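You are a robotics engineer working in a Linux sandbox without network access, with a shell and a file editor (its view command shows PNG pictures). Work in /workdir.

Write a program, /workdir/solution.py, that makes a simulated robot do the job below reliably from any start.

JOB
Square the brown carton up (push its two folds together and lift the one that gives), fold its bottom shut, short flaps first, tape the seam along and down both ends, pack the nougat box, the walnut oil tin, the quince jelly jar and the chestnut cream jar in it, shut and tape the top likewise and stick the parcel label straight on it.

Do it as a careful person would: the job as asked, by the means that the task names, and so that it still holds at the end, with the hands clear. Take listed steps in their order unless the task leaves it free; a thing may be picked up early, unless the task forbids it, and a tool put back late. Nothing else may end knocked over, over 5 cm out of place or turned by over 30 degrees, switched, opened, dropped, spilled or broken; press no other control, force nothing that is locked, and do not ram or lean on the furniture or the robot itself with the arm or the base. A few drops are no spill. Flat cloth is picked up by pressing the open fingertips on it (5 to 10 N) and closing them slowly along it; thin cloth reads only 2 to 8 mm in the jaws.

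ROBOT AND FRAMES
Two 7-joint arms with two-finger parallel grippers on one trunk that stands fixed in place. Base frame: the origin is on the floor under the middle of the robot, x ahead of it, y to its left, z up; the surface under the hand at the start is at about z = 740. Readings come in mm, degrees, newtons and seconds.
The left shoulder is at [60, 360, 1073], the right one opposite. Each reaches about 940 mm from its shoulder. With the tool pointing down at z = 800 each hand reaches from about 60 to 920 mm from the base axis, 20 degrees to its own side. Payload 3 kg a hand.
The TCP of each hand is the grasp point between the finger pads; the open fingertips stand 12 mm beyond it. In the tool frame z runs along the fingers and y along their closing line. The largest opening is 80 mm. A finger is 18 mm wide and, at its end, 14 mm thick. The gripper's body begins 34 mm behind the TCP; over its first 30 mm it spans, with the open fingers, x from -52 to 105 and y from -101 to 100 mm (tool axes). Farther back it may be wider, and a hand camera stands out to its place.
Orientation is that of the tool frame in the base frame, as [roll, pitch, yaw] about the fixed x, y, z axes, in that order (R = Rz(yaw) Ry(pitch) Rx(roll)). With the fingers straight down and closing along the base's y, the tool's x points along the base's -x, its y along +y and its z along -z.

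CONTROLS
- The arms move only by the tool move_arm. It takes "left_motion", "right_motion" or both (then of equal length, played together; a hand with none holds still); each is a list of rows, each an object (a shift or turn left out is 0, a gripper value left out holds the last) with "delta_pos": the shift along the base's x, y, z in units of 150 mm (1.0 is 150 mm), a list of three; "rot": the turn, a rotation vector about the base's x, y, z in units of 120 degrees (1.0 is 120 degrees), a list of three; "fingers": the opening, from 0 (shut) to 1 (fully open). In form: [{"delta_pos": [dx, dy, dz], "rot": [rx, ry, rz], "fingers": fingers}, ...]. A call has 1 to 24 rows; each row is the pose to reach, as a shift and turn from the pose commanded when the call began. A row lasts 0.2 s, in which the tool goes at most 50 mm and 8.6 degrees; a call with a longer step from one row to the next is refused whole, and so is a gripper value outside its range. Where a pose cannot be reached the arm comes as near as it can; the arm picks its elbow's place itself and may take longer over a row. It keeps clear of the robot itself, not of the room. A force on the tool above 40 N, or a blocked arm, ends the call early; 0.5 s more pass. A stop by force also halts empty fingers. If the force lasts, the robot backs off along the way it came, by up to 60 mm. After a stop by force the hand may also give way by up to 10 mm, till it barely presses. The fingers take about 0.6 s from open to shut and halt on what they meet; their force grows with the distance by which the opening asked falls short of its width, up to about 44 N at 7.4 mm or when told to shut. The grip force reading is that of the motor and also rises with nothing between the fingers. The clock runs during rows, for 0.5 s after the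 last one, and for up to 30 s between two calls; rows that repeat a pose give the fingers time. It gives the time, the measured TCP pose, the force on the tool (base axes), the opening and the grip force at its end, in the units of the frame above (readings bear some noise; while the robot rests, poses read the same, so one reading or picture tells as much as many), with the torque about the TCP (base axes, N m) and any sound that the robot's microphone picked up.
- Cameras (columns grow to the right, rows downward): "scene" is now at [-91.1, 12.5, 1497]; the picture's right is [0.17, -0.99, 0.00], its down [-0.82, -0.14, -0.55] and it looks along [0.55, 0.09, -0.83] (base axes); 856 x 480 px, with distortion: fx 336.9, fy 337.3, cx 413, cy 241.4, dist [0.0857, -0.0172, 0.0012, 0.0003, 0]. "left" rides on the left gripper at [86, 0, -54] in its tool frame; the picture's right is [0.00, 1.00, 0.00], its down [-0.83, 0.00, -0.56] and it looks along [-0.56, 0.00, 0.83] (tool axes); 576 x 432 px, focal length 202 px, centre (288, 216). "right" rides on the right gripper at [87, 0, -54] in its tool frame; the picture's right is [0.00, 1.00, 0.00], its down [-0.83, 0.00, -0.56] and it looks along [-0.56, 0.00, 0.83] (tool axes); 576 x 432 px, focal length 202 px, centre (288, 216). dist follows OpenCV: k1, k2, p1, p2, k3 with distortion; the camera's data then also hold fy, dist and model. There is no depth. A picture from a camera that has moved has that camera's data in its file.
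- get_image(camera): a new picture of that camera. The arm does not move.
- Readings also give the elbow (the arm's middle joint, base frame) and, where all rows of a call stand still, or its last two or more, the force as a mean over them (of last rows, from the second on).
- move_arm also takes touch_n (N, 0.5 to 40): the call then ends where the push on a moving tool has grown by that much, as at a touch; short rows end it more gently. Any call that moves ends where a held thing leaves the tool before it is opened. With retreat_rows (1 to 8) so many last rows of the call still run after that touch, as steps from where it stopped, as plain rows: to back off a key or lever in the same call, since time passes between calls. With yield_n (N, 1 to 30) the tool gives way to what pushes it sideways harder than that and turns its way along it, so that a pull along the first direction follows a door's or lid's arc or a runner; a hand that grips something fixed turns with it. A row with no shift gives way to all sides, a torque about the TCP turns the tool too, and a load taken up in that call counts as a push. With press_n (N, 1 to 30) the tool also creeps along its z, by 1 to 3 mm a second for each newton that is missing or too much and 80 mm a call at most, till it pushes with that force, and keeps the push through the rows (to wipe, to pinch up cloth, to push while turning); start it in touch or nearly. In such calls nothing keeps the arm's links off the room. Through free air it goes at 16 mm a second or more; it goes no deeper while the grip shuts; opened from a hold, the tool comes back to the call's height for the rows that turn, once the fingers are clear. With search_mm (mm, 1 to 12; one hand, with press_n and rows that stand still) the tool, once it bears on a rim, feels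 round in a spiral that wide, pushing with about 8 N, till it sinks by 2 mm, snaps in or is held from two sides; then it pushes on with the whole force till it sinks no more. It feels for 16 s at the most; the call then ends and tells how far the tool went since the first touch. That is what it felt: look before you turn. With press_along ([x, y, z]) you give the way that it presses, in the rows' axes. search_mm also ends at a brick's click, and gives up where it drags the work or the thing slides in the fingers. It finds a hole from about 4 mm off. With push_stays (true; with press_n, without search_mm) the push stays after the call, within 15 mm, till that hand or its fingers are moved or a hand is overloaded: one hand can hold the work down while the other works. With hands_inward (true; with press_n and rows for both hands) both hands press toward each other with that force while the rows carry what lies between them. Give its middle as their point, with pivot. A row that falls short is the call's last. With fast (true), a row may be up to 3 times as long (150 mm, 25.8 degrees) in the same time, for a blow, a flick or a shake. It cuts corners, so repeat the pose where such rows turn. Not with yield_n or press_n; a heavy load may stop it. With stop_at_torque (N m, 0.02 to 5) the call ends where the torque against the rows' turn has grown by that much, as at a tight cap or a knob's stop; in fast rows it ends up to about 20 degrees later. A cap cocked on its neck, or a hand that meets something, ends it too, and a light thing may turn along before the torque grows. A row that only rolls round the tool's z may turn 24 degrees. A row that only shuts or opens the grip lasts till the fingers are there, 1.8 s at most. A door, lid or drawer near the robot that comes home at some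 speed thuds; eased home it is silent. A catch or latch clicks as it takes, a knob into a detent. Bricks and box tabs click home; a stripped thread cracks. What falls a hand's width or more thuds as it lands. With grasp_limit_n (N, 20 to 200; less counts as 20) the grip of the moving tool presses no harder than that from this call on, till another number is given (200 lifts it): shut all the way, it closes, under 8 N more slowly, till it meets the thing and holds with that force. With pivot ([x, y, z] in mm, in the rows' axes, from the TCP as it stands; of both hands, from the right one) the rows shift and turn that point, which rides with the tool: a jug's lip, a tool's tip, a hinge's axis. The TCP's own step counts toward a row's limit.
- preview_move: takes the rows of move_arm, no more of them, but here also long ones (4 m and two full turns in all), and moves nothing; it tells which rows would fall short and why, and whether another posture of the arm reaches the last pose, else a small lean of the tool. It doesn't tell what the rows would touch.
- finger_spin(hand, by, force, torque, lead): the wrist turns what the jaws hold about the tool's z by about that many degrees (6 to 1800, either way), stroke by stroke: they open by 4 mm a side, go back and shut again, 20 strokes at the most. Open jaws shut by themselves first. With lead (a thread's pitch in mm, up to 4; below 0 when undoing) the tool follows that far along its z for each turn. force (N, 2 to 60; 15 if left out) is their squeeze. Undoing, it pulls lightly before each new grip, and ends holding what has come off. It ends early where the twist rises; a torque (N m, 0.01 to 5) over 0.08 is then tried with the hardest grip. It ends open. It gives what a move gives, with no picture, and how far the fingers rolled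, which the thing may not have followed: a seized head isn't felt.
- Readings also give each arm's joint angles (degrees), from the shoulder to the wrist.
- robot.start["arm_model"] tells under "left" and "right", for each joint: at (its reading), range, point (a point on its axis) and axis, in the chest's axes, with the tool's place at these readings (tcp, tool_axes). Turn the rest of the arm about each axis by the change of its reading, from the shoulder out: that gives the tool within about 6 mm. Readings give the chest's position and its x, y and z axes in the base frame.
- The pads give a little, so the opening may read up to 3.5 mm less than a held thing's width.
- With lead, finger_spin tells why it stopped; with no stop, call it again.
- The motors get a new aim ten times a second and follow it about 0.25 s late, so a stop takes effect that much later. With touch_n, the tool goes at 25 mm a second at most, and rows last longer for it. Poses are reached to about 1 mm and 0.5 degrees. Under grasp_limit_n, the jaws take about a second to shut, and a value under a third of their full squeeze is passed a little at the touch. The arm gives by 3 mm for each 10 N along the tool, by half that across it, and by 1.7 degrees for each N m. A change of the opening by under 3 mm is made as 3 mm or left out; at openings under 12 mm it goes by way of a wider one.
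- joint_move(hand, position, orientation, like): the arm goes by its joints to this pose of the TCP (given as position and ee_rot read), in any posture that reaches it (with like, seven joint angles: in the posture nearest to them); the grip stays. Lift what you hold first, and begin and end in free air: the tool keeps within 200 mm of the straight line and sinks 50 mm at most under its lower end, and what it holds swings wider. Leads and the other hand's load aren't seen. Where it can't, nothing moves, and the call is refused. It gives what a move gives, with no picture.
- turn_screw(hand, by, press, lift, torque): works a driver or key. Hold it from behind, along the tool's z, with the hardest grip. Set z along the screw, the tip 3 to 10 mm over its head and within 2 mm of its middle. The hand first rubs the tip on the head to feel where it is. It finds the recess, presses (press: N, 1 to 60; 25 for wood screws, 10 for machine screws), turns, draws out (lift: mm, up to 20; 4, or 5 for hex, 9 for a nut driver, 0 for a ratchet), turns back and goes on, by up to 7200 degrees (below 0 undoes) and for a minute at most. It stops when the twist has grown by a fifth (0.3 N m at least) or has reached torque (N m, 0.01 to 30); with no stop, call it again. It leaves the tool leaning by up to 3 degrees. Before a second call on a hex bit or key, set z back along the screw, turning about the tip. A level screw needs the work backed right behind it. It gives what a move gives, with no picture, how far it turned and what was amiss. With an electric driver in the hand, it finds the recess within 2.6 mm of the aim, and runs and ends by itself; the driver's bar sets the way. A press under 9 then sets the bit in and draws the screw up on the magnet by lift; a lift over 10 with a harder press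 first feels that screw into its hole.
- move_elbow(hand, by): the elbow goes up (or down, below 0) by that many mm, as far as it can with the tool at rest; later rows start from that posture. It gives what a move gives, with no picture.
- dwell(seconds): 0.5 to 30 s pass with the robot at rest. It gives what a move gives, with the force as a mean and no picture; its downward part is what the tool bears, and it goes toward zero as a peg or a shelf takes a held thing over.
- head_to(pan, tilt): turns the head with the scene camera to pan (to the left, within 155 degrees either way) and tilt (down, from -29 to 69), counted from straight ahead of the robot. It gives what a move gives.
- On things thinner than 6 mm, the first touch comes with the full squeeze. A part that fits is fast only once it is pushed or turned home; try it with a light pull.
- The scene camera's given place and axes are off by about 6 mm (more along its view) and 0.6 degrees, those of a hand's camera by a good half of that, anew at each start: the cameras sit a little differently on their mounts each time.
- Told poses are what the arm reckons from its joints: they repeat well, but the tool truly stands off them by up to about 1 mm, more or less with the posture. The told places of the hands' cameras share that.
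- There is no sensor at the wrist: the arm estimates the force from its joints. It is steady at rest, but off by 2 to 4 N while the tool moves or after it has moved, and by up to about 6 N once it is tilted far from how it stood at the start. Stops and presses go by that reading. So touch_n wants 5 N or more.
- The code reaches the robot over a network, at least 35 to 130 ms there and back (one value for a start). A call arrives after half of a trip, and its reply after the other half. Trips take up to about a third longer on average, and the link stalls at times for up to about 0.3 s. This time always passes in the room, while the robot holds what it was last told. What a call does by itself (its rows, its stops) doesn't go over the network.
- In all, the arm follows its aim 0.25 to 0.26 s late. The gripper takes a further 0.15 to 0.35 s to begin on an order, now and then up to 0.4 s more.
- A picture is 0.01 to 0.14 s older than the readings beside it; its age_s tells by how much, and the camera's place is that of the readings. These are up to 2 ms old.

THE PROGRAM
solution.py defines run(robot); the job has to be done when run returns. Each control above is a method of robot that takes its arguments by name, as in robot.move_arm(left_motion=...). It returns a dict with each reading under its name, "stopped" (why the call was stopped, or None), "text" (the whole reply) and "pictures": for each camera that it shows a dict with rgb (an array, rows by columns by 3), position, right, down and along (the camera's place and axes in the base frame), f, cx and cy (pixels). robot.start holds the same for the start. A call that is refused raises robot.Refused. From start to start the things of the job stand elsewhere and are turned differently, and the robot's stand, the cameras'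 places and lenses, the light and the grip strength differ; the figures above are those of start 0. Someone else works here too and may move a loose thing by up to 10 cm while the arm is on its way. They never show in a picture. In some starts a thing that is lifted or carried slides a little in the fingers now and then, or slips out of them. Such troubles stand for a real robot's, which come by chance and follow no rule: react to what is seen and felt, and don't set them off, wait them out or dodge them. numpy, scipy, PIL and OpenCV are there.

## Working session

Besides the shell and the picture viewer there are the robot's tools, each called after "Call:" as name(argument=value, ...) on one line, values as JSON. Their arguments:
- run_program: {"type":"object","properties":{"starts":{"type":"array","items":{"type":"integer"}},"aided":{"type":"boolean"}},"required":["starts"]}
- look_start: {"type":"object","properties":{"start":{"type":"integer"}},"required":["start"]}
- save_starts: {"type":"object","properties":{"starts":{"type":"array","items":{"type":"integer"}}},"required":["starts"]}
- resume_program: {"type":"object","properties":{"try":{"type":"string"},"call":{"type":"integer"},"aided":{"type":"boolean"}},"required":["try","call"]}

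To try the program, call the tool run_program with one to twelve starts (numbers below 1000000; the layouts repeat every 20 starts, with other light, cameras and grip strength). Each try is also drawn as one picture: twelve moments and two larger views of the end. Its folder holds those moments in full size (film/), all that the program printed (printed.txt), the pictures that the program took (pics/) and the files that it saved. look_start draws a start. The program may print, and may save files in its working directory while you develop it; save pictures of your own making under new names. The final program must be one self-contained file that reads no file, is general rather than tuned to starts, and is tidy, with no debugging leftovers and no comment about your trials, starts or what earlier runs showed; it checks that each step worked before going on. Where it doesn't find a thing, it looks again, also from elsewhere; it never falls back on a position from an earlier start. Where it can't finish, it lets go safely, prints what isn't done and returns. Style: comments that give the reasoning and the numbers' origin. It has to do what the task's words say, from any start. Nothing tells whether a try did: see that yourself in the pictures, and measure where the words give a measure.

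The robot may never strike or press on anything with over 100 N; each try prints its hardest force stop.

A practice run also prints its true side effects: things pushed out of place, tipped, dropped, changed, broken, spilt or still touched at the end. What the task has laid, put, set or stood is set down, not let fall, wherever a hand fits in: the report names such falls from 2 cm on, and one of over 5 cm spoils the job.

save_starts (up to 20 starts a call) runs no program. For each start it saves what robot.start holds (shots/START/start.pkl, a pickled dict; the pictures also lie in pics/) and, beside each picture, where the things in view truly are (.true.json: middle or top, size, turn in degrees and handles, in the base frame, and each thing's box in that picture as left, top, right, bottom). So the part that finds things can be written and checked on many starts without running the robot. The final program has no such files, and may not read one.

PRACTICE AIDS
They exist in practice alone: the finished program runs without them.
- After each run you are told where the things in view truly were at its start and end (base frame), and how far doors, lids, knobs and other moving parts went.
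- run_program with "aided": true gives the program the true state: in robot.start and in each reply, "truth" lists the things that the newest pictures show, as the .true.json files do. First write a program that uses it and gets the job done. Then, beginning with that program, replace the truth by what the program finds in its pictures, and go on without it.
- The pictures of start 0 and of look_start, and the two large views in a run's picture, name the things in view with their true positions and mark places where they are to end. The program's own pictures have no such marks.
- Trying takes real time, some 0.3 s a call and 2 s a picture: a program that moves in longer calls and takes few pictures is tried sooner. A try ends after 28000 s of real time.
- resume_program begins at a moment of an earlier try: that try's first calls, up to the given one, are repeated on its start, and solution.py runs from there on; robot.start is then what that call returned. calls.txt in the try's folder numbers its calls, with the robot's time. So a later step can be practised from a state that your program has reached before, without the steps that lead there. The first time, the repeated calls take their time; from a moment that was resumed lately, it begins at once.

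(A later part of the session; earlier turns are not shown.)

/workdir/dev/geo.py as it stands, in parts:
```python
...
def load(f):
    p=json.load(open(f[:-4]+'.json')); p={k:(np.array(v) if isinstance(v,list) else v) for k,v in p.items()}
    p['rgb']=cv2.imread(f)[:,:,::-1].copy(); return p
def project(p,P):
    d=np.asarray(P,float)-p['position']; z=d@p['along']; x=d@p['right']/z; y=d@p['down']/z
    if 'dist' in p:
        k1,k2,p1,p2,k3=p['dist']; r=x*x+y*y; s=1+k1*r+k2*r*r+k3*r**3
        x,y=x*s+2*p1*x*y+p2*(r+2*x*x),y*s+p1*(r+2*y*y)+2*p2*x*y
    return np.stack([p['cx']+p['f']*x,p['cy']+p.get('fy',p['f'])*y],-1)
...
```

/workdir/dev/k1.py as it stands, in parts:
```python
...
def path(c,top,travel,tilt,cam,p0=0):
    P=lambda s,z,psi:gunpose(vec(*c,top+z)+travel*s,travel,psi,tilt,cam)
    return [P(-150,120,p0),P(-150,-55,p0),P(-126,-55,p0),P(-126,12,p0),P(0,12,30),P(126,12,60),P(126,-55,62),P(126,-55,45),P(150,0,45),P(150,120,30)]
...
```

Call:
run_program(starts=[1,3,5,7,10,12,17,19], aided=true)

```text
start 1: the program ran to its end; ended at 98 s after 56 calls; force stops 0; side effects: none; picture: runs/077_start1/film.png
truly, at the start (base frame, mm): brown carton middle [409.0, -202.0, 742.0], turned -98.0 degrees; nougat box middle [369.0, 122.0, 757.0], turned 90.0 degrees; brown carton inside top [365.0, -196.0, 818.0], turned -98.0 degrees; walnut oil tin middle [412.0, -15.0, 773.0], turned 83.0 degrees; quince jelly jar middle [268.0, 227.0, 771.0], turned 79.0 degrees; chestnut cream jar middle [279.0, 25.0, 771.0], turned -78.0 degrees; parcel label middle [446.0, 129.0, 815.0], turned -78.0 degrees; leaflet middle [663.0, -262.0, 873.0], turned -104.0 degrees; label feeder middle [484.0, 137.0, 777.0], turned -78.0 degrees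; brown carton back top flap middle [477.0, -363.0, 751.0], turned to 0.0 degrees (shut 90.0, open 0.0); brown carton front top flap middle [497.0, -215.0, 742.0], turned to 0.0 degrees (shut 90.0, open 0.0); brown carton back wall middle [389.0, -351.0, 751.0], turned to 178.0 degrees (shut 90.0, open 0.0); brown carton left top flap middle [498.0, -179.0, 748.0], turned to 0.0 degrees (shut 90.0, open 0.0); brown carton left wall middle [414.0, -168.0, 748.0], turned to 2.0 degrees (shut 90.0, open 0.0); red tape gun middle [401.0, -617.0, 769.0], turned 13.0 degrees; brown carton back bottom flap middle [301.0, -338.0, 751.0], turned to 0.0 degrees (shut 90.0, open 0.0)
truly, at the end (base frame, mm): brown carton middle [409.0, -202.0, 742.0], turned -98.0 degrees; nougat box middle [369.0, 122.0, 757.0], turned 90.0 degrees; brown carton inside top [365.0, -196.0, 818.0], turned -98.0 degrees; walnut oil tin middle [412.0, -15.0, 773.0], turned 83.0 degrees; quince jelly jar middle [268.0, 227.0, 771.0], turned 79.0 degrees; chestnut cream jar middle [279.0, 25.0, 771.0], turned -78.0 degrees; parcel label middle [446.0, 129.0, 815.0], turned -78.0 degrees; red tape gun middle [401.0, -617.0, 769.0], turned 13.0 degrees
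truly, parts that move: brown carton back top flap turns from 90 (shut) to 0 (open) degrees: 0 at the start, 0 to 0 on the way, 0 at the end; brown carton front top flap turns from 90 (shut) to 0 (open) degrees: 0 at the start, 0 to 0 on the way, 0 at the end; brown carton back wall turns from 90 (shut) to 0 (open) degrees: 178 at the start, 178 to 178 on the way, 178 at the end; brown carton left top flap turns from 90 (shut) to 0 (open) degrees: 0 at the start, 0 to 0 on the way, 0 at the end; brown carton left wall turns from 90 (shut) to 0 (open) degrees: 2 at the start, 2 to 2 on the way, 2 at the end; brown carton back bottom flap turns from 90 (shut) to 0 (open) degrees: 0 at the start, 0 to 0 on the way, 0 at the end; brown carton front bottom flap turns from 90 (shut) to 0 (open) degrees: 0 at the start, 0 to 0 on the way, 0 at the end; brown carton left bottom flap turns from 90 (shut) to 0 (open) degrees: 0 at the start, 0 to 0 on the way, 0 at the end

start 3: the program ran to its end; ended at 94 s after 55 calls; force stops 0; side effects: none; picture: runs/077_start3/film.png
truly, at the start (base frame, mm): brown carton middle [559.0, -110.0, 742.0], turned -111.0 degrees; nougat box middle [510.0, 194.0, 757.0], turned 128.0 degrees; brown carton inside top [518.0, -94.0, 818.0], turned -111.0 degrees; walnut oil tin middle [547.0, 72.0, 773.0], turned -87.0 degrees; quince jelly jar middle [422.0, 58.0, 771.0], turned -117.0 degrees; chestnut cream jar middle [396.0, 141.0, 771.0], turned -4.0 degrees; parcel label middle [637.0, 147.0, 815.0], turned -115.0 degrees; label feeder middle [672.0, 131.0, 777.0], turned -115.0 degrees; brown carton back wall middle [504.0, -250.0, 751.0], turned to 178.0 degrees (shut 90.0, open 0.0); brown carton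 back top flap middle [587.0, -282.0, 751.0], turned to 0.0 degrees (shut 90.0, open 0.0); brown carton back bottom flap middle [422.0, -217.0, 751.0], turned to 0.0 degrees (shut 90.0, open 0.0); brown carton front top flap middle [642.0, -143.0, 742.0], turned to 0.0 degrees (shut 90.0, open 0.0); brown carton left wall middle [572.0, -77.0, 748.0], turned to 2.0 degrees (shut 90.0, open 0.0); brown carton left top flap middle [651.0, -108.0, 748.0], turned to 0.0 degrees (shut 90.0, open 0.0); brown carton front bottom flap middle [477.0, -78.0, 742.0], turned to 0.0 degrees (shut 90.0, open 0.0); brown carton left bottom flap middle [493.0, -46.0, 748.0], turned to 0.0 degrees (shut 90.0, open 0.0)
truly, at the end (base frame, mm): brown carton middle [559.0, -110.0, 742.0], turned -111.0 degrees; nougat box middle [510.0, 194.0, 757.0], turned 128.0 degrees; brown carton inside top [518.0, -94.0, 818.0], turned -111.0 degrees; walnut oil tin middle [547.0, 72.0, 773.0], turned -87.0 degrees; quince jelly jar middle [422.0, 58.0, 771.0], turned -117.0 degrees; chestnut cream jar middle [396.0, 141.0, 771.0], turned -4.0 degrees; parcel label middle [637.0, 147.0, 815.0], turned -115.0 degrees; red tape gun middle [581.0, -508.0, 769.0], turned 2.0 degrees
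truly, parts that move: brown carton back wall turns from 90 (shut) to 0 (open) degrees: 178 at the start, 178 to 178 on the way, 178 at the end; brown carton back top flap turns from 90 (shut) to 0 (open) degrees: 0 at the start, 0 to 0 on the way, 0 at the end; brown carton back bottom flap turns from 90 (shut) to 0 (open) degrees: 0 at the start, 0 to 0 on the way, 0 at the end; brown carton front top flap turns from 90 (shut) to 0 (open) degrees: 0 at the start, 0 to 0 on the way, 0 at the end; brown carton left wall turns from 90 (shut) to 0 (open) degrees: 2 at the start, 2 to 2 on the way, 2 at the end; brown carton left top flap turns from 90 (shut) to 0 (open) degrees: 0 at the start, 0 to 0 on the way, 0 at the end; brown carton front bottom flap turns from 90 (shut) to 0 (open) degrees: 0 at the start, 0 to 0 on the way, 0 at the end; brown carton left bottom flap turns from 90 (shut) to 0 (open) degrees: 0 at the start, 0 to 0 on the way, 0 at the end

start 5: the program ran to its end; ended at 32 s after 24 calls; force stops 0; side effects: none; picture: runs/077_start5/film.png
truly, at the start (base frame, mm): brown carton middle [389.0, -236.0, 742.0], turned -78.0 degrees; nougat box middle [380.0, 33.0, 757.0], turned 178.0 degrees; brown carton inside top [345.0, -246.0, 818.0], turned -78.0 degrees; walnut oil tin middle [429.0, -63.0, 773.0], turned 1.0 degrees; quince jelly jar middle [284.0, 11.0, 771.0], turned -72.0 degrees; chestnut cream jar middle [342.0, 148.0, 771.0], turned 40.0 degrees; parcel label middle [542.0, 18.0, 815.0], turned -68.0 degrees; brown carton back wall middle [420.0, -383.0, 751.0], turned to 178.0 degrees (shut 90.0, open 0.0); brown carton back top flap middle [506.0, -365.0, 751.0], turned to 0.0 degrees (shut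 90.0, open 0.0); label feeder middle [577.0, 32.0, 777.0], turned -68.0 degrees; brown carton back bottom flap middle [333.0, -401.0, 751.0], turned to 0.0 degrees (shut 90.0, open 0.0); brown carton front top flap middle [475.0, -218.0, 742.0], turned to 0.0 degrees (shut 90.0, open 0.0); leaflet middle [717.0, -340.0, 873.0], turned -93.0 degrees; brown carton left wall middle [381.0, -202.0, 748.0], turned to 2.0 degrees (shut 90.0, open 0.0); brown carton left top flap middle [464.0, -184.0, 748.0], turned to 0.0 degrees (shut 90.0, open 0.0); brown carton front bottom flap middle [302.0, -255.0, 742.0], turned to 0.0 degrees (shut 90.0, open 0.0)
truly, at the end (base frame, mm): brown carton middle [389.0, -236.0, 742.0], turned -78.0 degrees; nougat box middle [380.0, 33.0, 757.0], turned 178.0 degrees; brown carton inside top [345.0, -246.0, 818.0], turned -78.0 degrees; walnut oil tin middle [429.0, -63.0, 773.0], turned 1.0 degrees; quince jelly jar middle [284.0, 11.0, 771.0], turned -72.0 degrees; chestnut cream jar middle [342.0, 148.0, 771.0], turned 40.0 degrees; parcel label middle [542.0, 18.0, 815.0], turned -68.0 degrees; brown carton back wall middle [420.0, -383.0, 751.0], turned to 178.0 degrees (shut 90.0, open 0.0); brown carton back bottom flap middle [333.0, -401.0, 751.0], turned to 0.0 degrees (shut 90.0, open 0.0); brown carton back top flap middle [506.0, -365.0, 751.0], turned to 0.0 degrees (shut 90.0, open 0.0); red tape gun middle [427.0, -587.0, 769.0], turned 25.0 degrees; brown carton left wall middle [381.0, -202.0, 748.0], turned to 2.0 degrees (shut 90.0, open 0.0); brown carton front bottom flap middle [302.0, -255.0, 742.0], turned to 0.0 degrees (shut 90.0, open 0.0); brown carton front top flap middle [475.0, -218.0, 742.0],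 turned to 0.0 degrees (shut 90.0, open 0.0); brown carton left bottom flap middle [298.0, -220.0, 748.0], turned to 0.0 degrees (shut 90.0, open 0.0); brown carton left top flap middle [464.0, -184.0, 748.0], turned to 0.0 degrees (shut 90.0, open 0.0)
truly, parts that move: brown carton back wall turns from 90 (shut) to 0 (open) degrees: 178 at the start, 178 to 178 on the way, 178 at the end; brown carton back top flap turns from 90 (shut) to 0 (open) degrees: 0 at the start, 0 to 0 on the way, 0 at the end; brown carton back bottom flap turns from 90 (shut) to 0 (open) degrees: 0 at the start, 0 to 0 on the way, 0 at the end; brown carton front top flap turns from 90 (shut) to 0 (open) degrees: 0 at the start, 0 to 0 on the way, 0 at the end; brown carton left wall turns from 90 (shut) to 0 (open) degrees: 2 at the start, 2 to 2 on the way, 2 at the end; brown carton left top flap turns from 90 (shut) to 0 (open) degrees: 0 at the start, 0 to 0 on the way, 0 at the end; brown carton front bottom flap turns from 90 (shut) to 0 (open) degrees: 0 at the start, 0 to 0 on the way, 0 at the end; brown carton left bottom flap turns from 90 (shut) to 0 (open) degrees: 0 at the start, 0 to 0 on the way, 0 at the end

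start 7: the program ran to its end; ended at 110 s after 57 calls; force stops 0; side effects: none; picture: runs/077_start7/film.png
truly, at the start (base frame, mm): brown carton middle [421.0, -110.0, 742.0], turned -64.0 degrees; nougat box middle [330.0, 257.0, 757.0], turned 119.0 degrees; brown carton inside top [381.0, -130.0, 818.0], turned -64.0 degrees; walnut oil tin middle [427.0, 104.0, 773.0], turned -80.0 degrees; quince jelly jar middle [328.0, 80.0, 771.0], turned 30.0 degrees; chestnut cream jar middle [431.0, 268.0, 771.0], turned 85.0 degrees; parcel label middle [550.0, 133.0, 815.0], turned -82.0 degrees; leaflet middle [792.0, -160.0, 873.0], turned -83.0 degrees; brown carton back top flap middle [567.0, -207.0, 751.0], turned to 0.0 degrees (shut 90.0, open 0.0); label feeder middle [587.0, 139.0, 777.0], turned -82.0 degrees; brown carton back wall middle [487.0, -245.0, 751.0], turned to 178.0 degrees (shut 90.0, open 0.0); brown carton front top flap middle [501.0, -72.0, 742.0], turned to 0.0 degrees (shut 90.0, open 0.0); brown carton left top flap middle [483.0, -42.0, 748.0], turned to 0.0 degrees (shut 90.0, open 0.0); brown carton left wall middle [406.0, -79.0, 748.0], turned to 2.0 degrees (shut 90.0, open 0.0); brown carton back bottom flap middle [407.0, -284.0, 751.0], turned to 0.0 degrees (shut 90.0, open 0.0); brown carton front bottom flap middle [341.0, -149.0, 742.0], turned to 0.0 degrees (shut 90.0, open 0.0)
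truly, at the end (base frame, mm): brown carton middle [421.0, -110.0, 742.0], turned -64.0 degrees; nougat box middle [330.0, 257.0, 757.0], turned 119.0 degrees; brown carton inside top [381.0, -130.0, 818.0], turned -64.0 degrees; walnut oil tin middle [427.0, 104.0, 773.0], turned -80.0 degrees; quince jelly jar middle [328.0, 80.0, 771.0], turned 30.0 degrees; chestnut cream jar middle [431.0, 268.0, 771.0], turned 85.0 degrees; parcel label middle [550.0, 133.0, 815.0], turned -82.0 degrees; red tape gun middle [491.0, -509.0, 769.0], turned 32.0 degrees
truly, parts that move: brown carton back top flap turns from 90 (shut) to 0 (open) degrees: 0 at the start, 0 to 0 on the way, 0 at the end; brown carton back wall turns from 90 (shut) to 0 (open) degrees: 178 at the start, 178 to 178 on the way, 178 at the end; brown carton front top flap turns from 90 (shut) to 0 (open) degrees: 0 at the start, 0 to 0 on the way, 0 at the end; brown carton left top flap turns from 90 (shut) to 0 (open) degrees: 0 at the start, 0 to 0 on the way, 0 at the end; brown carton left wall turns from 90 (shut) to 0 (open) degrees: 2 at the start, 2 to 2 on the way, 2 at the end; brown carton back bottom flap turns from 90 (shut) to 0 (open) degrees: 0 at the start, 0 to 0 on the way, 0 at the end; brown carton front bottom flap turns from 90 (shut) to 0 (open) degrees: 0 at the start, 0 to 0 on the way, 0 at the end; brown carton left bottom flap turns from 90 (shut) to 0 (open) degrees: 0 at the start, 0 to 0 on the way, 0 at the end

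start 10: the program ran to its end; ended at 10 s after 8 calls; force stops 0; side effects: none; picture: runs/077_start10/film.png
truly, at the start (base frame, mm): nougat box middle [280.0, 222.0, 757.0], turned -166.0 degrees; brown carton inside top [396.0, -181.0, 818.0], turned -81.0 degrees; walnut oil tin middle [450.0, -11.0, 773.0], turned -171.0 degrees; quince jelly jar middle [378.0, 68.0, 771.0], turned 121.0 degrees; chestnut cream jar middle [289.0, 86.0, 771.0], turned 14.0 degrees; parcel label middle [536.0, 139.0, 815.0], turned -101.0 degrees; brown carton back wall middle [464.0, -322.0, 751.0], turned to 178.0 degrees (shut 90.0, open 0.0); brown carton back top flap middle [551.0, -308.0, 751.0], turned to 0.0 degrees (shut 90.0, open 0.0); brown carton back bottom flap middle [376.0, -336.0, 751.0], turned to 0.0 degrees (shut 90.0, open 0.0); brown carton left wall middle [435.0, -139.0, 748.0], turned to 2.0 degrees (shut 90.0, open 0.0); brown carton front top flap middle [528.0, -160.0, 742.0], turned to 0.0 degrees (shut 90.0, open 0.0); brown carton front bottom flap middle [353.0, -188.0, 742.0], turned to 0.0 degrees (shut 90.0, open 0.0); brown carton left top flap middle [519.0, -126.0, 748.0], turned to 0.0 degrees (shut 90.0, open 0.0); brown carton left bottom flap middle [351.0, -153.0, 748.0], turned to 0.0 degrees (shut 90.0, open 0.0); label feeder middle [573.0, 132.0, 777.0], turned -101.0 degrees; red tape gun middle [411.0, -544.0, 769.0], turned 11.0 degrees
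truly, at the end (base frame, mm): nougat box middle [280.0, 222.0, 757.0], turned -166.0 degrees; brown carton inside top [396.0, -181.0, 818.0], turned -81.0 degrees; walnut oil tin middle [450.0, -11.0, 773.0], turned -171.0 degrees; quince jelly jar middle [378.0, 68.0, 771.0], turned 121.0 degrees; chestnut cream jar middle [289.0, 86.0, 771.0], turned 14.0 degrees; parcel label middle [536.0, 139.0, 815.0], turned -101.0 degrees; red tape gun middle [411.0, -544.0, 769.0], turned 11.0 degrees
truly, parts that move: brown carton back wall turns from 90 (shut) to 0 (open) degrees: 178 at the start, 178 to 178 on the way, 178 at the end; brown carton back top flap turns from 90 (shut) to 0 (open) degrees: 0 at the start, 0 to 0 on the way, 0 at the end; brown carton back bottom flap turns from 90 (shut) to 0 (open) degrees: 0 at the start, 0 to 0 on the way, 0 at the end; brown carton left wall turns from 90 (shut) to 0 (open) degrees: 2 at the start, 2 to 2 on the way, 2 at the end; brown carton front top flap turns from 90 (shut) to 0 (open) degrees: 0 at the start, 0 to 0 on the way, 0 at the end; brown carton front bottom flap turns from 90 (shut) to 0 (open) degrees: 0 at the start, 0 to 0 on the way, 0 at the end; brown carton left top flap turns from 90 (shut) to 0 (open) degrees: 0 at the start, 0 to 0 on the way, 0 at the end; brown carton left bottom flap turns from 90 (shut) to 0 (open) degrees: 0 at the start, 0 to 0 on the way, 0 at the end

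start 12: the program ran to its end; ended at 89 s after 54 calls; force stops 0; side effects: none; picture: runs/077_start12/film.png
truly, at the start (base frame, mm): brown carton middle [356.0, -67.0, 742.0], turned -91.0 degrees; nougat box middle [301.0, 184.0, 757.0], turned 35.0 degrees; brown carton inside top [312.0, -66.0, 818.0], turned -91.0 degrees; walnut oil tin middle [491.0, 358.0, 773.0], turned 97.0 degrees; quince jelly jar middle [284.0, 272.0, 771.0], turned -173.0 degrees; chestnut cream jar middle [343.0, 407.0, 771.0], turned -53.0 degrees; parcel label middle [393.0, 175.0, 815.0], turned -95.0 degrees; brown carton left top flap middle [442.0, -33.0, 748.0], turned to 0.0 degrees (shut 90.0, open 0.0); brown carton front top flap middle [445.0, -68.0, 742.0], turned to 0.0 degrees (shut 90.0, open 0.0); label feeder middle [431.0, 171.0, 777.0], turned -95.0 degrees; leaflet middle [806.0, 18.0, 873.0], turned -94.0 degrees; brown carton left wall middle [357.0, -32.0, 748.0], turned to 2.0 degrees (shut 90.0, open 0.0); brown carton back top flap middle [444.0, -218.0, 751.0], turned to 0.0 degrees (shut 90.0, open 0.0); brown carton left bottom flap middle [272.0, -31.0, 748.0], turned to 0.0 degrees (shut 90.0, open 0.0); brown carton back wall middle [355.0, -217.0, 751.0], turned to 178.0 degrees (shut 90.0, open 0.0); brown carton front bottom flap middle [267.0, -66.0, 742.0], turned to 0.0 degrees (shut 90.0, open 0.0)
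truly, at the end (base frame, mm): brown carton middle [356.0, -67.0, 742.0], turned -91.0 degrees; nougat box middle [301.0, 184.0, 757.0], turned 35.0 degrees; brown carton inside top [312.0, -66.0, 818.0], turned -91.0 degrees; walnut oil tin middle [491.0, 358.0, 773.0], turned 97.0 degrees; quince jelly jar middle [284.0, 272.0, 771.0], turned -173.0 degrees; chestnut cream jar middle [343.0, 407.0, 771.0], turned -53.0 degrees; parcel label middle [393.0, 175.0, 815.0], turned -95.0 degrees; red tape gun middle [443.0, -457.0, 769.0], turned 15.0 degrees
truly, parts that move: brown carton left top flap turns from 90 (shut) to 0 (open) degrees: 0 at the start, 0 to 0 on the way, 0 at the end; brown carton front top flap turns from 90 (shut) to 0 (open) degrees: 0 at the start, 0 to 0 on the way, 0 at the end; brown carton left wall turns from 90 (shut) to 0 (open) degrees: 2 at the start, 2 to 2 on the way, 2 at the end; brown carton back top flap turns from 90 (shut) to 0 (open) degrees: 0 at the start, 0 to 0 on the way, 0 at the end; brown carton left bottom flap turns from 90 (shut) to 0 (open) degrees: 0 at the start, 0 to 0 on the way, 0 at the end; brown carton back wall turns from 90 (shut) to 0 (open) degrees: 178 at the start, 178 to 178 on the way, 178 at the end; brown carton front bottom flap turns from 90 (shut) to 0 (open) degrees: 0 at the start, 0 to 0 on the way, 0 at the end; brown carton back bottom flap turns from 90 (shut) to 0 (open) degrees: 0 at the start, 0 to 0 on the way, 0 at the end

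start 17: the program ran to its end; ended at 88 s after 49 calls; force stops 0; side effects: none; picture: runs/077_start17/film.png
truly, at the start (base frame, mm): brown carton middle [525.0, -28.0, 742.0], turned -81.0 degrees; nougat box middle [374.0, 145.0, 757.0], turned -99.0 degrees; brown carton inside top [481.0, -35.0, 818.0], turned -81.0 degrees; walnut oil tin middle [482.0, 168.0, 773.0], turned 150.0 degrees; quince jelly jar middle [427.0, 378.0, 771.0], turned -137.0 degrees; chestnut cream jar middle [539.0, 259.0, 771.0], turned 123.0 degrees; parcel label middle [653.0, 197.0, 815.0], turned -96.0 degrees; brown carton back top flap middle [637.0, -161.0, 751.0], turned to 0.0 degrees (shut 90.0, open 0.0); leaflet middle [793.0, -116.0, 873.0], turned -88.0 degrees; brown carton back wall middle [550.0, -176.0, 751.0], turned to 178.0 degrees (shut 90.0, open 0.0); brown carton back bottom flap middle [462.0, -190.0, 751.0], turned to 0.0 degrees (shut 90.0, open 0.0); brown carton front top flap middle [613.0, -13.0, 742.0], turned to 0.0 degrees (shut 90.0, open 0.0); brown carton left top flap middle [604.0, 21.0, 748.0], turned to 0.0 degrees (shut 90.0, open 0.0); brown carton left wall middle [520.0, 7.0, 748.0], turned to 2.0 degrees (shut 90.0, open 0.0); brown carton front bottom flap middle [438.0, -42.0, 742.0], turned to 0.0 degrees (shut 90.0, open 0.0); brown carton left bottom flap middle [436.0, -7.0, 748.0], turned to 0.0 degrees (shut 90.0, open 0.0)
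truly, at the end (base frame, mm): brown carton middle [525.0, -28.0, 742.0], turned -81.0 degrees; nougat box middle [374.0, 145.0, 757.0], turned -99.0 degrees; brown carton inside top [481.0, -35.0, 818.0], turned -81.0 degrees; walnut oil tin middle [482.0, 168.0, 773.0], turned 150.0 degrees; quince jelly jar middle [427.0, 378.0, 771.0], turned -137.0 degrees; chestnut cream jar middle [539.0, 259.0, 771.0], turned 123.0 degrees; parcel label middle [653.0, 197.0, 815.0], turned -96.0 degrees; brown carton left wall middle [520.0, 7.0, 748.0], turned to 2.0 degrees (shut 90.0, open 0.0); brown carton left bottom flap middle [436.0, -7.0, 748.0], turned to 0.0 degrees (shut 90.0, open 0.0); brown carton left top flap middle [604.0, 21.0, 748.0], turned to 0.0 degrees (shut 90.0, open 0.0); brown carton front bottom flap middle [438.0, -42.0, 742.0], turned to 0.0 degrees (shut 90.0, open 0.0); brown carton front top flap middle [613.0, -13.0, 742.0], turned to 0.0 degrees (shut 90.0, open 0.0); brown carton back wall middle [550.0, -176.0, 751.0], turned to 178.0 degrees (shut 90.0, open 0.0); brown carton back bottom flap middle [462.0, -190.0, 751.0], turned to 0.0 degrees (shut 90.0, open 0.0); brown carton back top flap middle [637.0, -161.0, 751.0], turned to 0.0 degrees (shut 90.0, open 0.0); leaflet middle [793.0, -116.0, 873.0], turned -88.0 degrees
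truly, parts that move: brown carton back top flap turns from 90 (shut) to 0 (open) degrees: 0 at the start, 0 to 0 on the way, 0 at the end; brown carton back wall turns from 90 (shut) to 0 (open) degrees: 178 at the start, 178 to 178 on the way, 178 at the end; brown carton back bottom flap turns from 90 (shut) to 0 (open) degrees: 0 at the start, 0 to 0 on the way, 0 at the end; brown carton front top flap turns from 90 (shut) to 0 (open) degrees: 0 at the start, 0 to 0 on the way, 0 at the end; brown carton left top flap turns from 90 (shut) to 0 (open) degrees: 0 at the start, 0 to 0 on the way, 0 at the end; brown carton left wall turns from 90 (shut) to 0 (open) degrees: 2 at the start, 2 to 2 on the way, 2 at the end; brown carton front bottom flap turns from 90 (shut) to 0 (open) degrees: 0 at the start, 0 to 0 on the way, 0 at the end; brown carton left bottom flap turns from 90 (shut) to 0 (open) degrees: 0 at the start, 0 to 0 on the way, 0 at the end

start 19: the program ran to its end; ended at 29 s after 18 calls; force stops 0; side effects: none; picture: runs/077_start19/film.png
truly, at the start (base frame, mm): brown carton middle [682.0, -180.0, 742.0], turned -85.0 degrees; nougat box middle [628.0, 192.0, 757.0], turned -124.0 degrees; brown carton inside top [638.0, -184.0, 818.0], turned -85.0 degrees; walnut oil tin middle [710.0, -11.0, 773.0], turned 135.0 degrees; quince jelly jar middle [561.0, 6.0, 771.0], turned -175.0 degrees; chestnut cream jar middle [623.0, 78.0, 771.0], turned 85.0 degrees; parcel label middle [737.0, 149.0, 815.0], turned -97.0 degrees; brown carton front bottom flap middle [594.0, -188.0, 742.0], turned to 0.0 degrees (shut 90.0, open 0.0); brown carton left bottom flap middle [594.0, -152.0, 748.0], turned to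 0.0 degrees (shut 90.0, open 0.0); brown carton back bottom flap middle [607.0, -337.0, 751.0], turned to 0.0 degrees (shut 90.0, open 0.0); label feeder middle [774.0, 144.0, 777.0], turned -97.0 degrees; brown carton left wall middle [679.0, -145.0, 748.0], turned to 2.0 degrees (shut 90.0, open 0.0); brown carton back wall middle [696.0, -329.0, 751.0], turned to 178.0 degrees (shut 90.0, open 0.0); brown carton left top flap middle [764.0, -137.0, 748.0], turned to 0.0 degrees (shut 90.0, open 0.0); brown carton front top flap middle [771.0, -172.0, 742.0], turned to 0.0 degrees (shut 90.0, open 0.0); brown carton back top flap middle [784.0, -321.0, 751.0], turned to 0.0 degrees (shut 90.0, open 0.0)
truly, at the end (base frame, mm): brown carton middle [682.0, -180.0, 742.0], turned -85.0 degrees; nougat box middle [628.0, 192.0, 757.0], turned -124.0 degrees; brown carton inside top [638.0, -184.0, 818.0], turned -85.0 degrees; walnut oil tin middle [710.0, -11.0, 773.0], turned 135.0 degrees; quince jelly jar middle [561.0, 6.0, 771.0], turned -175.0 degrees; chestnut cream jar middle [623.0, 78.0, 771.0], turned 85.0 degrees; parcel label middle [737.0, 149.0, 815.0], turned -97.0 degrees; brown carton left wall middle [679.0, -145.0, 748.0], turned to 2.0 degrees (shut 90.0, open 0.0); brown carton left bottom flap middle [594.0, -152.0, 748.0], turned to 0.0 degrees (shut 90.0, open 0.0); brown carton left top flap middle [764.0, -137.0, 748.0], turned to 0.0 degrees (shut 90.0, open 0.0); brown carton front bottom flap middle [594.0, -188.0, 742.0], turned to 0.0 degrees (shut 90.0, open 0.0); brown carton front top flap middle [771.0, -172.0, 742.0], turned to 0.0 degrees (shut 90.0, open 0.0); brown carton back wall middle [696.0, -329.0, 751.0], turned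 to 178.0 degrees (shut 90.0, open 0.0); brown carton back bottom flap middle [607.0, -337.0, 751.0], turned to 0.0 degrees (shut 90.0, open 0.0); brown carton back top flap middle [784.0, -321.0, 751.0], turned to 0.0 degrees (shut 90.0, open 0.0); leaflet middle [968.0, -197.0, 873.0], turned -102.0 degrees
truly, parts that move: brown carton front bottom flap turns from 90 (shut) to 0 (open) degrees: 0 at the start, 0 to 0 on the way, 0 at the end; brown carton left bottom flap turns from 90 (shut) to 0 (open) degrees: 0 at the start, 0 to 0 on the way, 0 at the end; brown carton back bottom flap turns from 90 (shut) to 0 (open) degrees: 0 at the start, 0 to 0 on the way, 0 at the end; brown carton left wall turns from 90 (shut) to 0 (open) degrees: 2 at the start, 2 to 2 on the way, 2 at the end; brown carton back wall turns from 90 (shut) to 0 (open) degrees: 178 at the start, 178 to 178 on the way, 178 at the end; brown carton left top flap turns from 90 (shut) to 0 (open) degrees: 0 at the start, 0 to 0 on the way, 0 at the end; brown carton front top flap turns from 90 (shut) to 0 (open) degrees: 0 at the start, 0 to 0 on the way, 0 at the end; brown carton back top flap turns from 90 (shut) to 0 (open) degrees: 0 at the start, 0 to 0 on the way, 0 at the end
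```

```bash
cd /workdir && for s in 1 3 5 7 10 12 17 19; do echo "== $s"; grep -v -e "^  plan" runs/077_start$s/log.txt | tail -4 | cut -c1-160; done; cat > dev/sv.py <<'E'
import pickle,cv2,numpy as np
STARTS=[1,3,5,7,10,12,17,19]
def survey(s):
    d=pickle.load(open(f'/workdir/runs/077_start{s}/survey.pkl','rb'))
    for m in d['meta']: m['pic']['rgb']=cv2.imdecode(m['pic'].pop('png'),1)
    return d
def sheet(ims,cols,name='a',sc=1):
    ims=[cv2.resize(i,None,fx=sc,fy=sc,interpolation=cv2.INTER_AREA if sc<1 else cv2.INTER_NEAREST) for i in ims]
    H=max(i.shape[0] for i in ims);W=max(i.shape[1] for i in ims); M=np.zeros((H*((len(ims)+cols-1)//cols),W*cols,3),np.uint8)
    for k,i in enumerate(ims): M[k//cols*H:k//cols*H+i.shape[0],k%cols*W:k%cols*W+i.shape[1]]=i if i.ndim==3 else i[...,None]
    cv2.imwrite(f'/workdir/v/{name}.jpg',M[...,::-1],[1,93])
E
python3 - <<'E'
import sys; sys.path.insert(0,'dev')
from sv import *
sheet([survey(s)['meta'][0]['pic']['rgb'] for s in STARTS],3,'a',.7)
sheet([m['pic']['rgb'] for m in survey(3)['meta'][1:]],4,'b',.8); print([m['tag'] for m in survey(3)['meta']])
E
```

```text
== 1
  refused
== 3
== 5
  File "solution.py", line 263, in move
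    raise Trouble(stop)
<run_path>.Trouble: left hand out of reach, approached as far as the arm can: row 1 (row 1: the arm is stretched; short by 18.0 mm and 0.0 degrees)

== 7
== 10
    f=KNOWN['brown carton']; u=heading(f['yaw']); v=np.cross(Z,u); m=vec(*f['centre'])+u*75
      ~~~~~^^^^^^^^^^^^^^^^
KeyError: 'brown carton'

== 12
== 17
    view(hand,vec(*KNOWN['red tape gun']['centre']),-X,20,1000,0,'gun')
                   ~~~~~^^^^^^^^^^^^^^^^
KeyError: 'red tape gun'

== 19
  File "solution.py", line 263, in move
    raise Trouble(stop)
<run_path>.Trouble: left hand out of reach, approached as far as the arm can: row 1 (row 1: the arm is stretched; short by 19.0 mm and 0.0 degrees)

['scene', 'park', 'park', 'flat0', 'flat1', 'flat2', 'nougat box', 'walnut oil tin', 'quince jelly jar', 'parcel label', 'flat0', 'flat1', 'flat2', 'gun']
```

View /workdir/v/a.jpg

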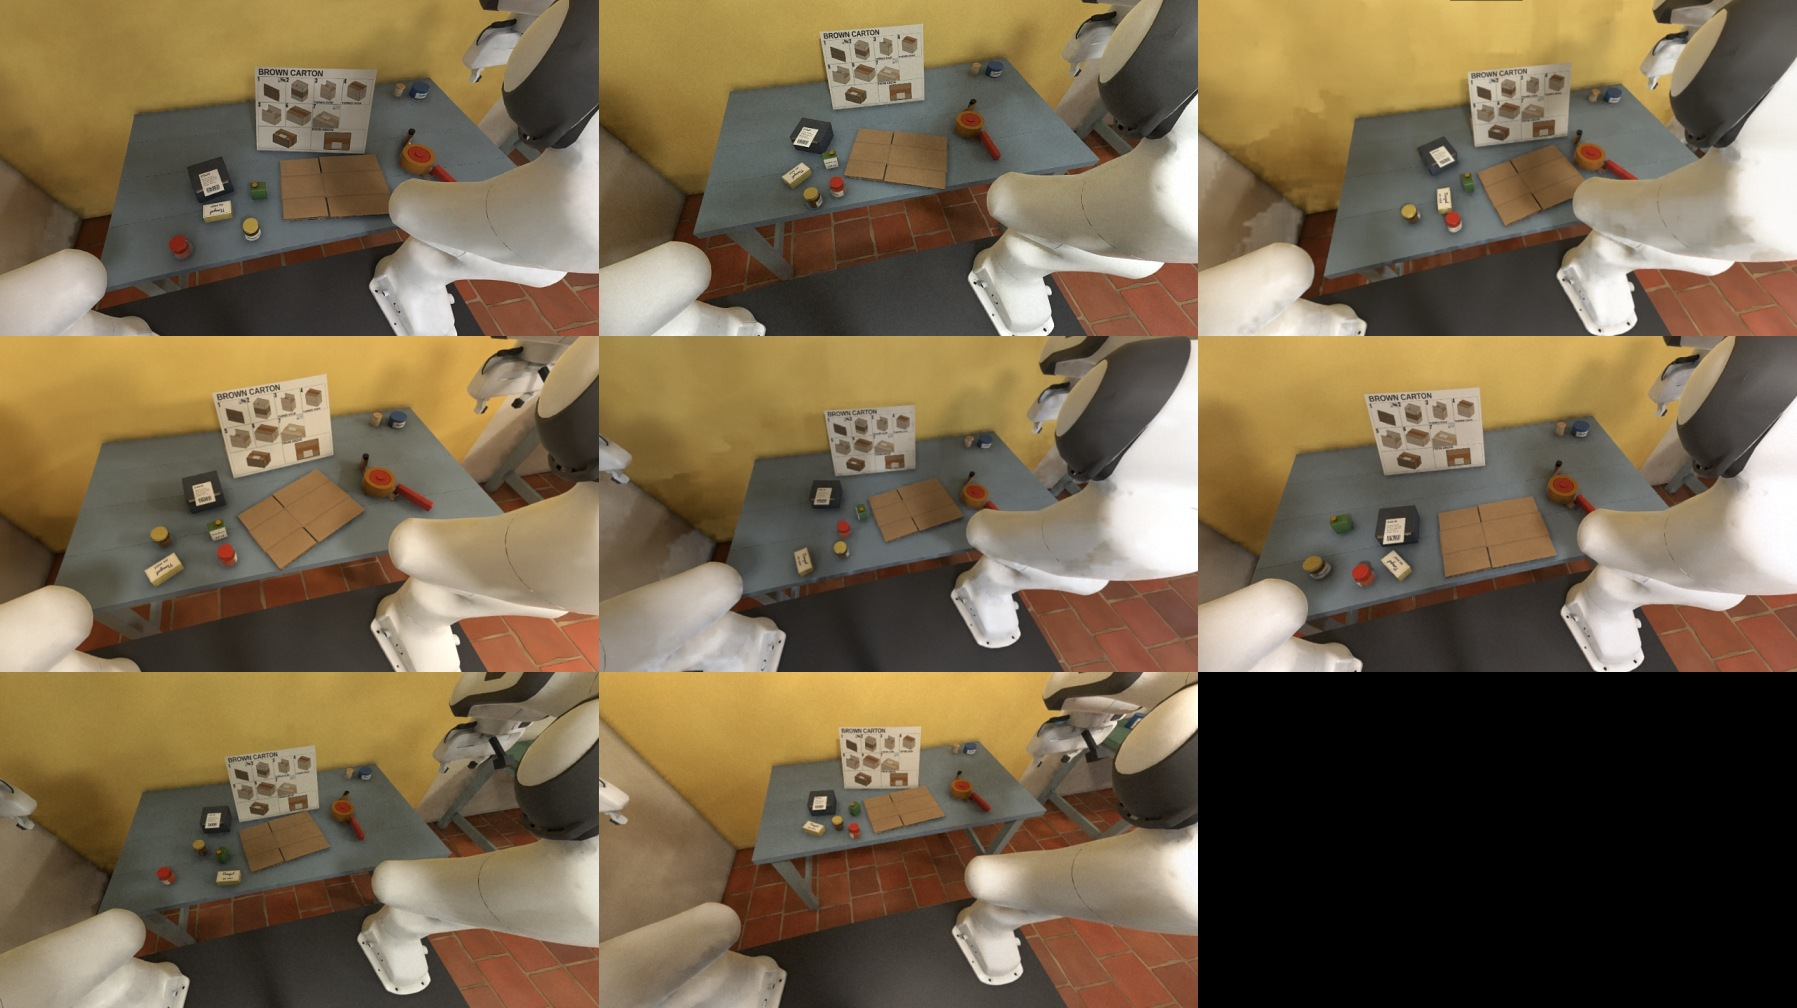

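View /workdir/v/b.jpg

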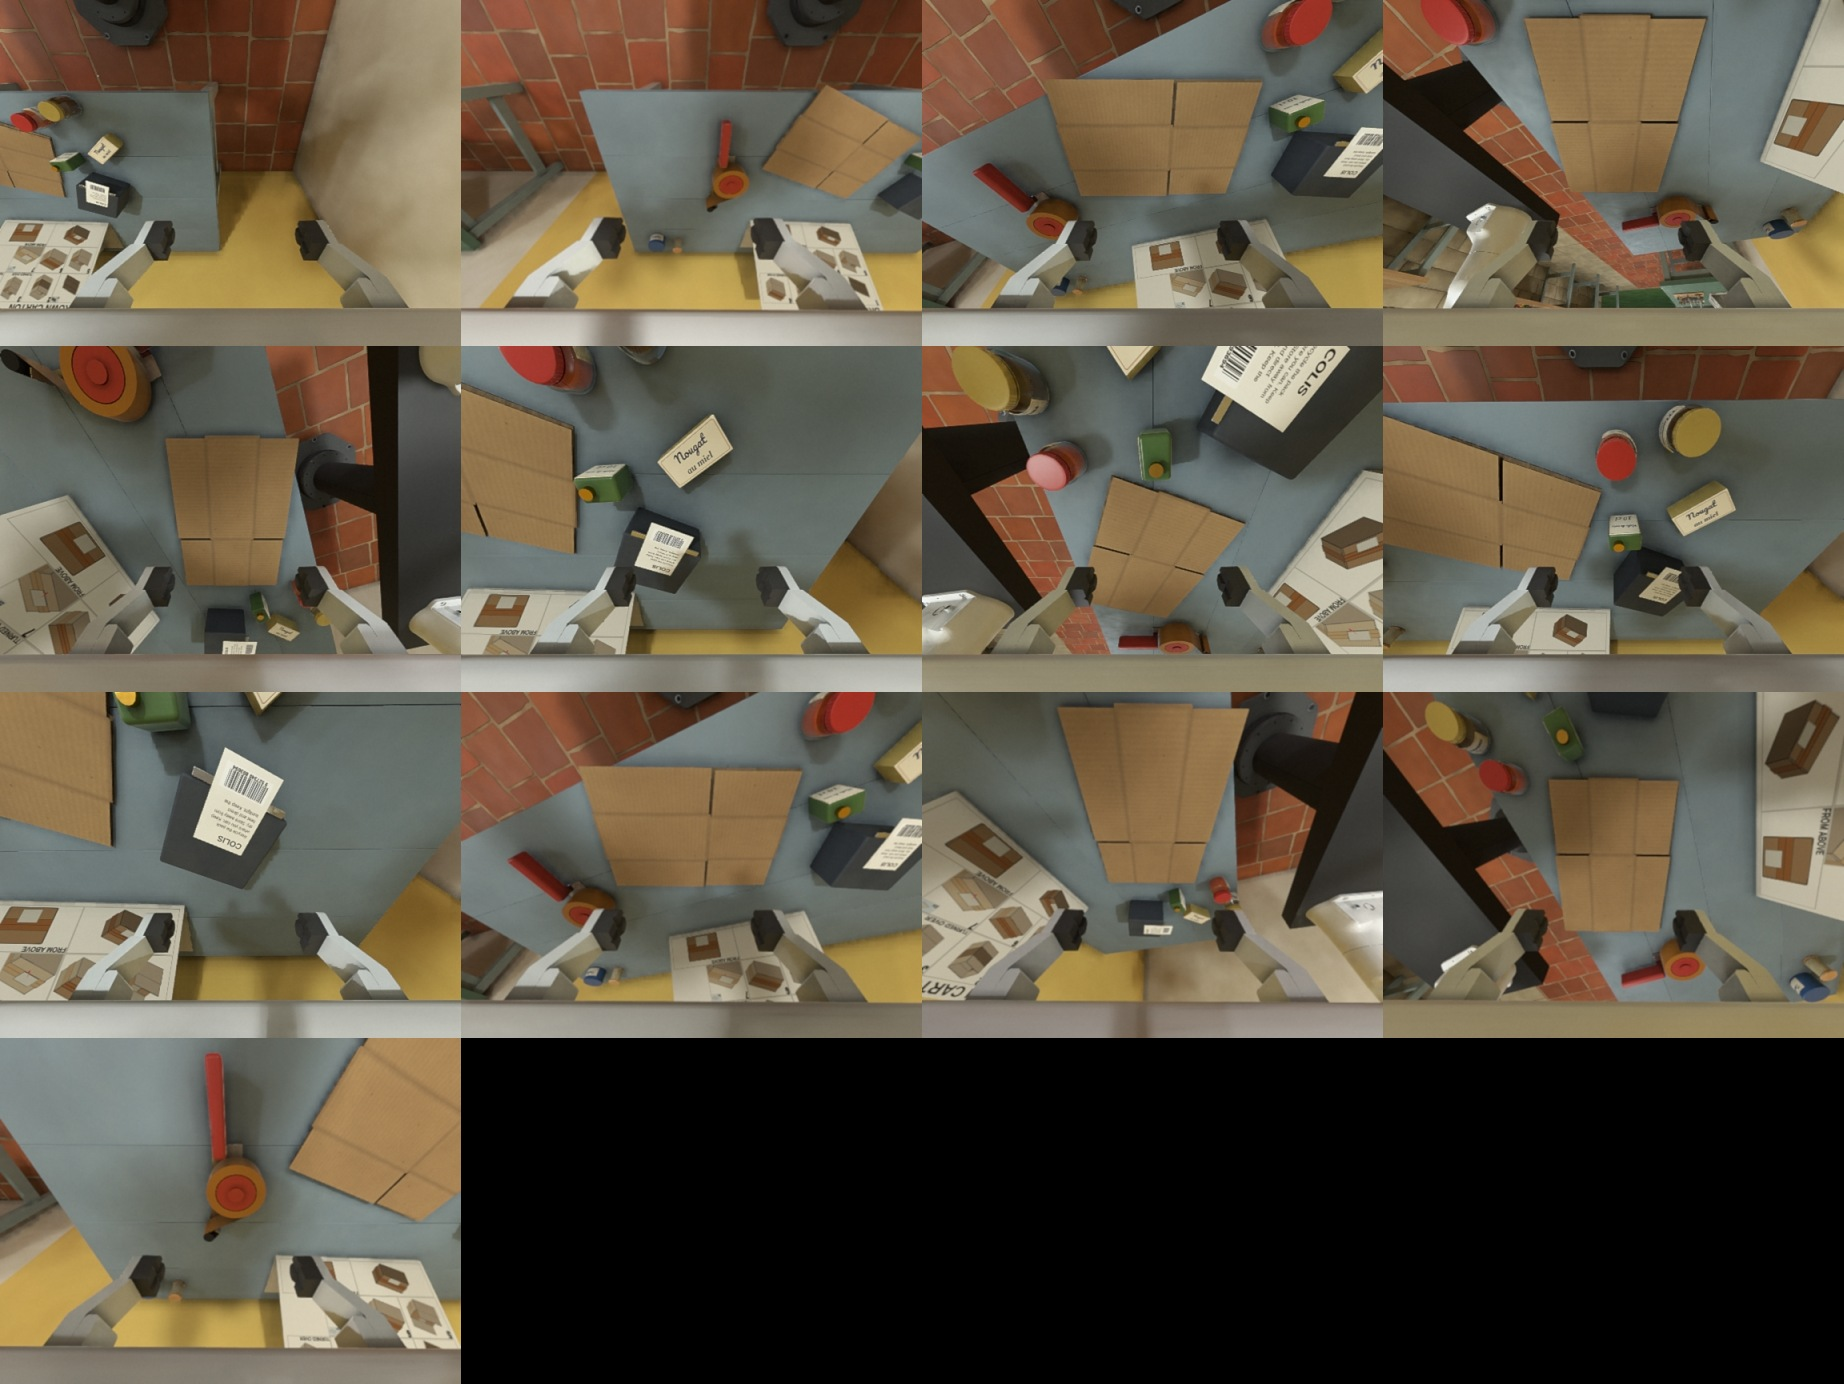

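```bash
cd /workdir
cat > /tmp/col.py <<'E'
import sys; sys.path.insert(0,'/workdir/dev')
from sv import *; from geo import project
np.set_printoptions(precision=2,suppress=True,linewidth=170)
hd=lambda a:np.array([np.cos(np.radians(a)),np.sin(np.radians(a)),0])
S={}
for s in STARTS:
    d=survey(s); T=d['truth']; refs={}
    for m in d['meta']:
        p={k:np.array(v) if isinstance(v,list) else v for k,v in m['pic'].items()}
        L=np.log(cv2.blur(p['rgb'].astype(np.float32),(3,3))+4); F=np.dstack([L[...,0]-L[...,1],L[...,2]-L[...,1],L[...,1]])
        sel=(L[...,2]-L[...,0]>.06)&(L[...,1]>np.log(55)); sel[370:]=0
        ref=np.median(F[sel],0); refs.setdefault(m['cam'],[]).append([*ref,sel.mean()])
        def samp(name,P):
            if (np.array(P)-p['position'])@p['along']<50: return
            x,y=project(p,P).round().astype(int)
            if 5<x<F.shape[1]-5 and 5<y<(260 if m['cam']!='scene' else 470): S.setdefault(name,[]).append(F[y,x]-ref)
        def at(n,du,dv,z):
            t=T[n]; u=hd(t['yaw']); return np.array([*t['centre'][:2],z])+u*du+np.cross([0,0,1],u)*dv
        if 'brown carton' in T:
            for du,dv in ((0,0),(-80,90),(200,-90)): samp('carton',at('brown carton',du,dv,752))
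        if m['cam']=='scene': continue
        samp('red',at('quince jelly jar',0,0,802)); samp('yellow',at('chestnut cream jar',0,0,802)); samp('tin',at('walnut oil tin',0,0,798))
        samp('nougat',at('nougat box',32,12,774)); samp('label',at('parcel label',20,30,815)); samp('feeder',at('label feeder',45,20,815))
        if 'red tape gun' in T: samp('handle',at('red tape gun',-90,-16,785)); samp('hub',at('red tape gun',38,10,795)); samp('roll',at('red tape gun',38,55,793))
    print(s,*['%s %s %s'%(c,np.mean(r,0),np.std(r,0)[:3]) for c,r in refs.items()])
for k,v in S.items(): print(k,len(v),*[np.percentile(np.array(v)[:,i],[5,25,50,75,95]) for i in range(3)])
E
python3 /tmp/col.py
```

```text
1 scene [-0.06  0.02  4.6   0.03] [0. 0. 0.] left [-0.07  0.    4.73  0.08] [0.   0.   0.07] right [-0.07  0.05  4.27  0.  ] [0.03 0.05 0.11]
3 scene [-0.09 -0.    4.76  0.05] [0. 0. 0.] left [-0.1  -0.01  4.8   0.1 ] [0.   0.   0.03] right [-0.09 -0.01  4.86  0.06] [0.   0.   0.07]Traceback (most recent call last):
  File "/tmp/col.py", line 23, in <module>
    samp('nougat',at('nougat box',32,12,774)); samp('label',at('parcel label',20,30,815)); samp('feeder',at('label feeder',45,20,815))
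                                                                                                         ~~^^^^^^^^^^^^^^^^^^^^^^^^^^
  File "/tmp/col.py", line 18, in at
    t=T[n]; u=hd(t['yaw']); return np.array([*t['centre'][:2],z])+u*du+np.cross([0,0,1],u)*dv
      ~^^^
KeyError: 'label feeder'
```

```bash
cd /workdir && python3 - <<'E'
import re
s=open('/tmp/col.py').read()
s=s.replace("sel=(L[...,2]-L[...,0]>.06)&(L[...,1]>np.log(55))","sel=(L[...,0]-L[...,1]<-.03)&(L[...,2]-L[...,1]>-.15)&(L[...,1]>np.log(55))")
s=s.replace("t=T[n]; u=","t=T.get(n,dict(yaw=0,centre=[0,5000]));u=")
s=s.replace("    print(s,*","    print(s,d['meta'][0]['pic']['rgb'][330,230],*")
open('/tmp/col.py','w').write(s)
E
python3 /tmp/col.py; python3 -c "
import cv2;a=cv2.imread('/workdir/v/a.jpg');print(a[240,130][::-1],a[200,730][::-1],a[500,150][::-1]); a=cv2.imread('/workdir/v/b.jpg');print(a[1200,80][::-1],a[800,380][::-1],a[150,640][::-1])"
```

```text
1 [72 73 70] scene [-0.05 -0.01  4.57  0.08] [0. 0. 0.] left [-0.06 -0.02  4.67  0.23] [0.01 0.02 0.11] right [-0.04 -0.03  4.67  0.08] [0.   0.   0.03]
3 [62 33 13] scene [-0.07 -0.05  4.63  0.15] [0. 0. 0.] left [-0.08 -0.04  4.68  0.28] [0.01 0.02 0.06] right [-0.07 -0.04  4.76  0.24] [0.   0.01 0.09]
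5 [93 97 89] scene [-0.05 -0.03  4.74  0.08] [0. 0. 0.] left [-0.04 -0.03  4.84  0.1 ] [0.   0.01 0.08] right [-0.09  0.01  4.82  0.35] [0. 0. 0.]
7 [130 108  77] scene [-0.03 -0.06  4.77  0.01] [0. 0. 0.] left [nan nan nan  0.] [nan nan nan] right [-0.03 -0.07  4.75  0.03] [0.   0.   0.07]
10 [86 91 89] scene [-0.05 -0.01  4.57  0.06] [0. 0. 0.] left [-0.04 -0.03  4.78  0.14] [0. 0. 0.] right [-0.04 -0.01  4.87  0.13] [0. 0. 0.]
12 [167  49  33] scene [-0.04 -0.01  4.67  0.03] [0. 0. 0.] left [-0.04 -0.06  4.74  0.11] [0.   0.   0.05] right [-0.05 -0.04  4.65  0.14] [0.   0.01 0.08]
17 [66 67 59] scene [-0.04 -0.09  4.48  0.05] [0. 0. 0.] left [-0.03 -0.08  4.41  0.  ] [0.   0.   0.22] right [-0.04 -0.07  4.68  0.12] [0.  0.  0.1]
19 [91 39 18] scene [-0.04 -0.04  4.64  0.01] [0. 0. 0.] left [nan nan nan  0.] [nan nan nan] right [-0.08  0.13  4.54  0.  ] [0. 0. 0.]
carton 170 [nan nan nan nan nan] [nan nan nan nan nan] [nan nan nan nan nan]
red 26 [nan nan nan nan nan] [nan nan nan nan nan] [nan nan nan nan nan]
nougat 28 [nan nan nan nan nan] [nan nan nan nan nan] [nan nan nan nan nan]
label 26 [nan nan nan nan nan] [nan nan nan nan nan] [nan nan nan nan nan]
feeder 22 [nan nan nan nan nan] [nan nan nan nan nan] [nan nan nan nan nan]
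handle 17 [0.77 1.03 1.05 1.1  1.15] [-0.38 -0.26 -0.22 -0.18 -0.12] [-0.96 -0.85 -0.7  -0.66 -0.49]
hub 17 [1.04 1.08 1.09 1.12 1.18] [-0.48 -0.45 -0.39 -0.37 -0.24] [-1.04 -0.93 -0.85 -0.77 -0.52]
roll 22 [nan nan nan nan nan] [nan nan nan nan nan] [nan nan nan nan nan]
tin 33 [nan nan nan nan nan] [nan nan nan nan nan] [nan nan nan nan nan]
yellow 21 [nan nan nan nan nan] [nan nan nan nan nan] [nan nan nan nan nan]
[84 86 83] [83 88 82] [81 78 63]
[122 131 128] [102 113 109] [118 129 125]
numpy/_core/fromnumeric.py:3860: RuntimeWarning: Mean of empty slice.
  return _methods._mean(a, axis=axis, dtype=dtype,
numpy/_core/_methods.py:136: RuntimeWarning: invalid value encountered in divide
  ret = um.true_divide(
```

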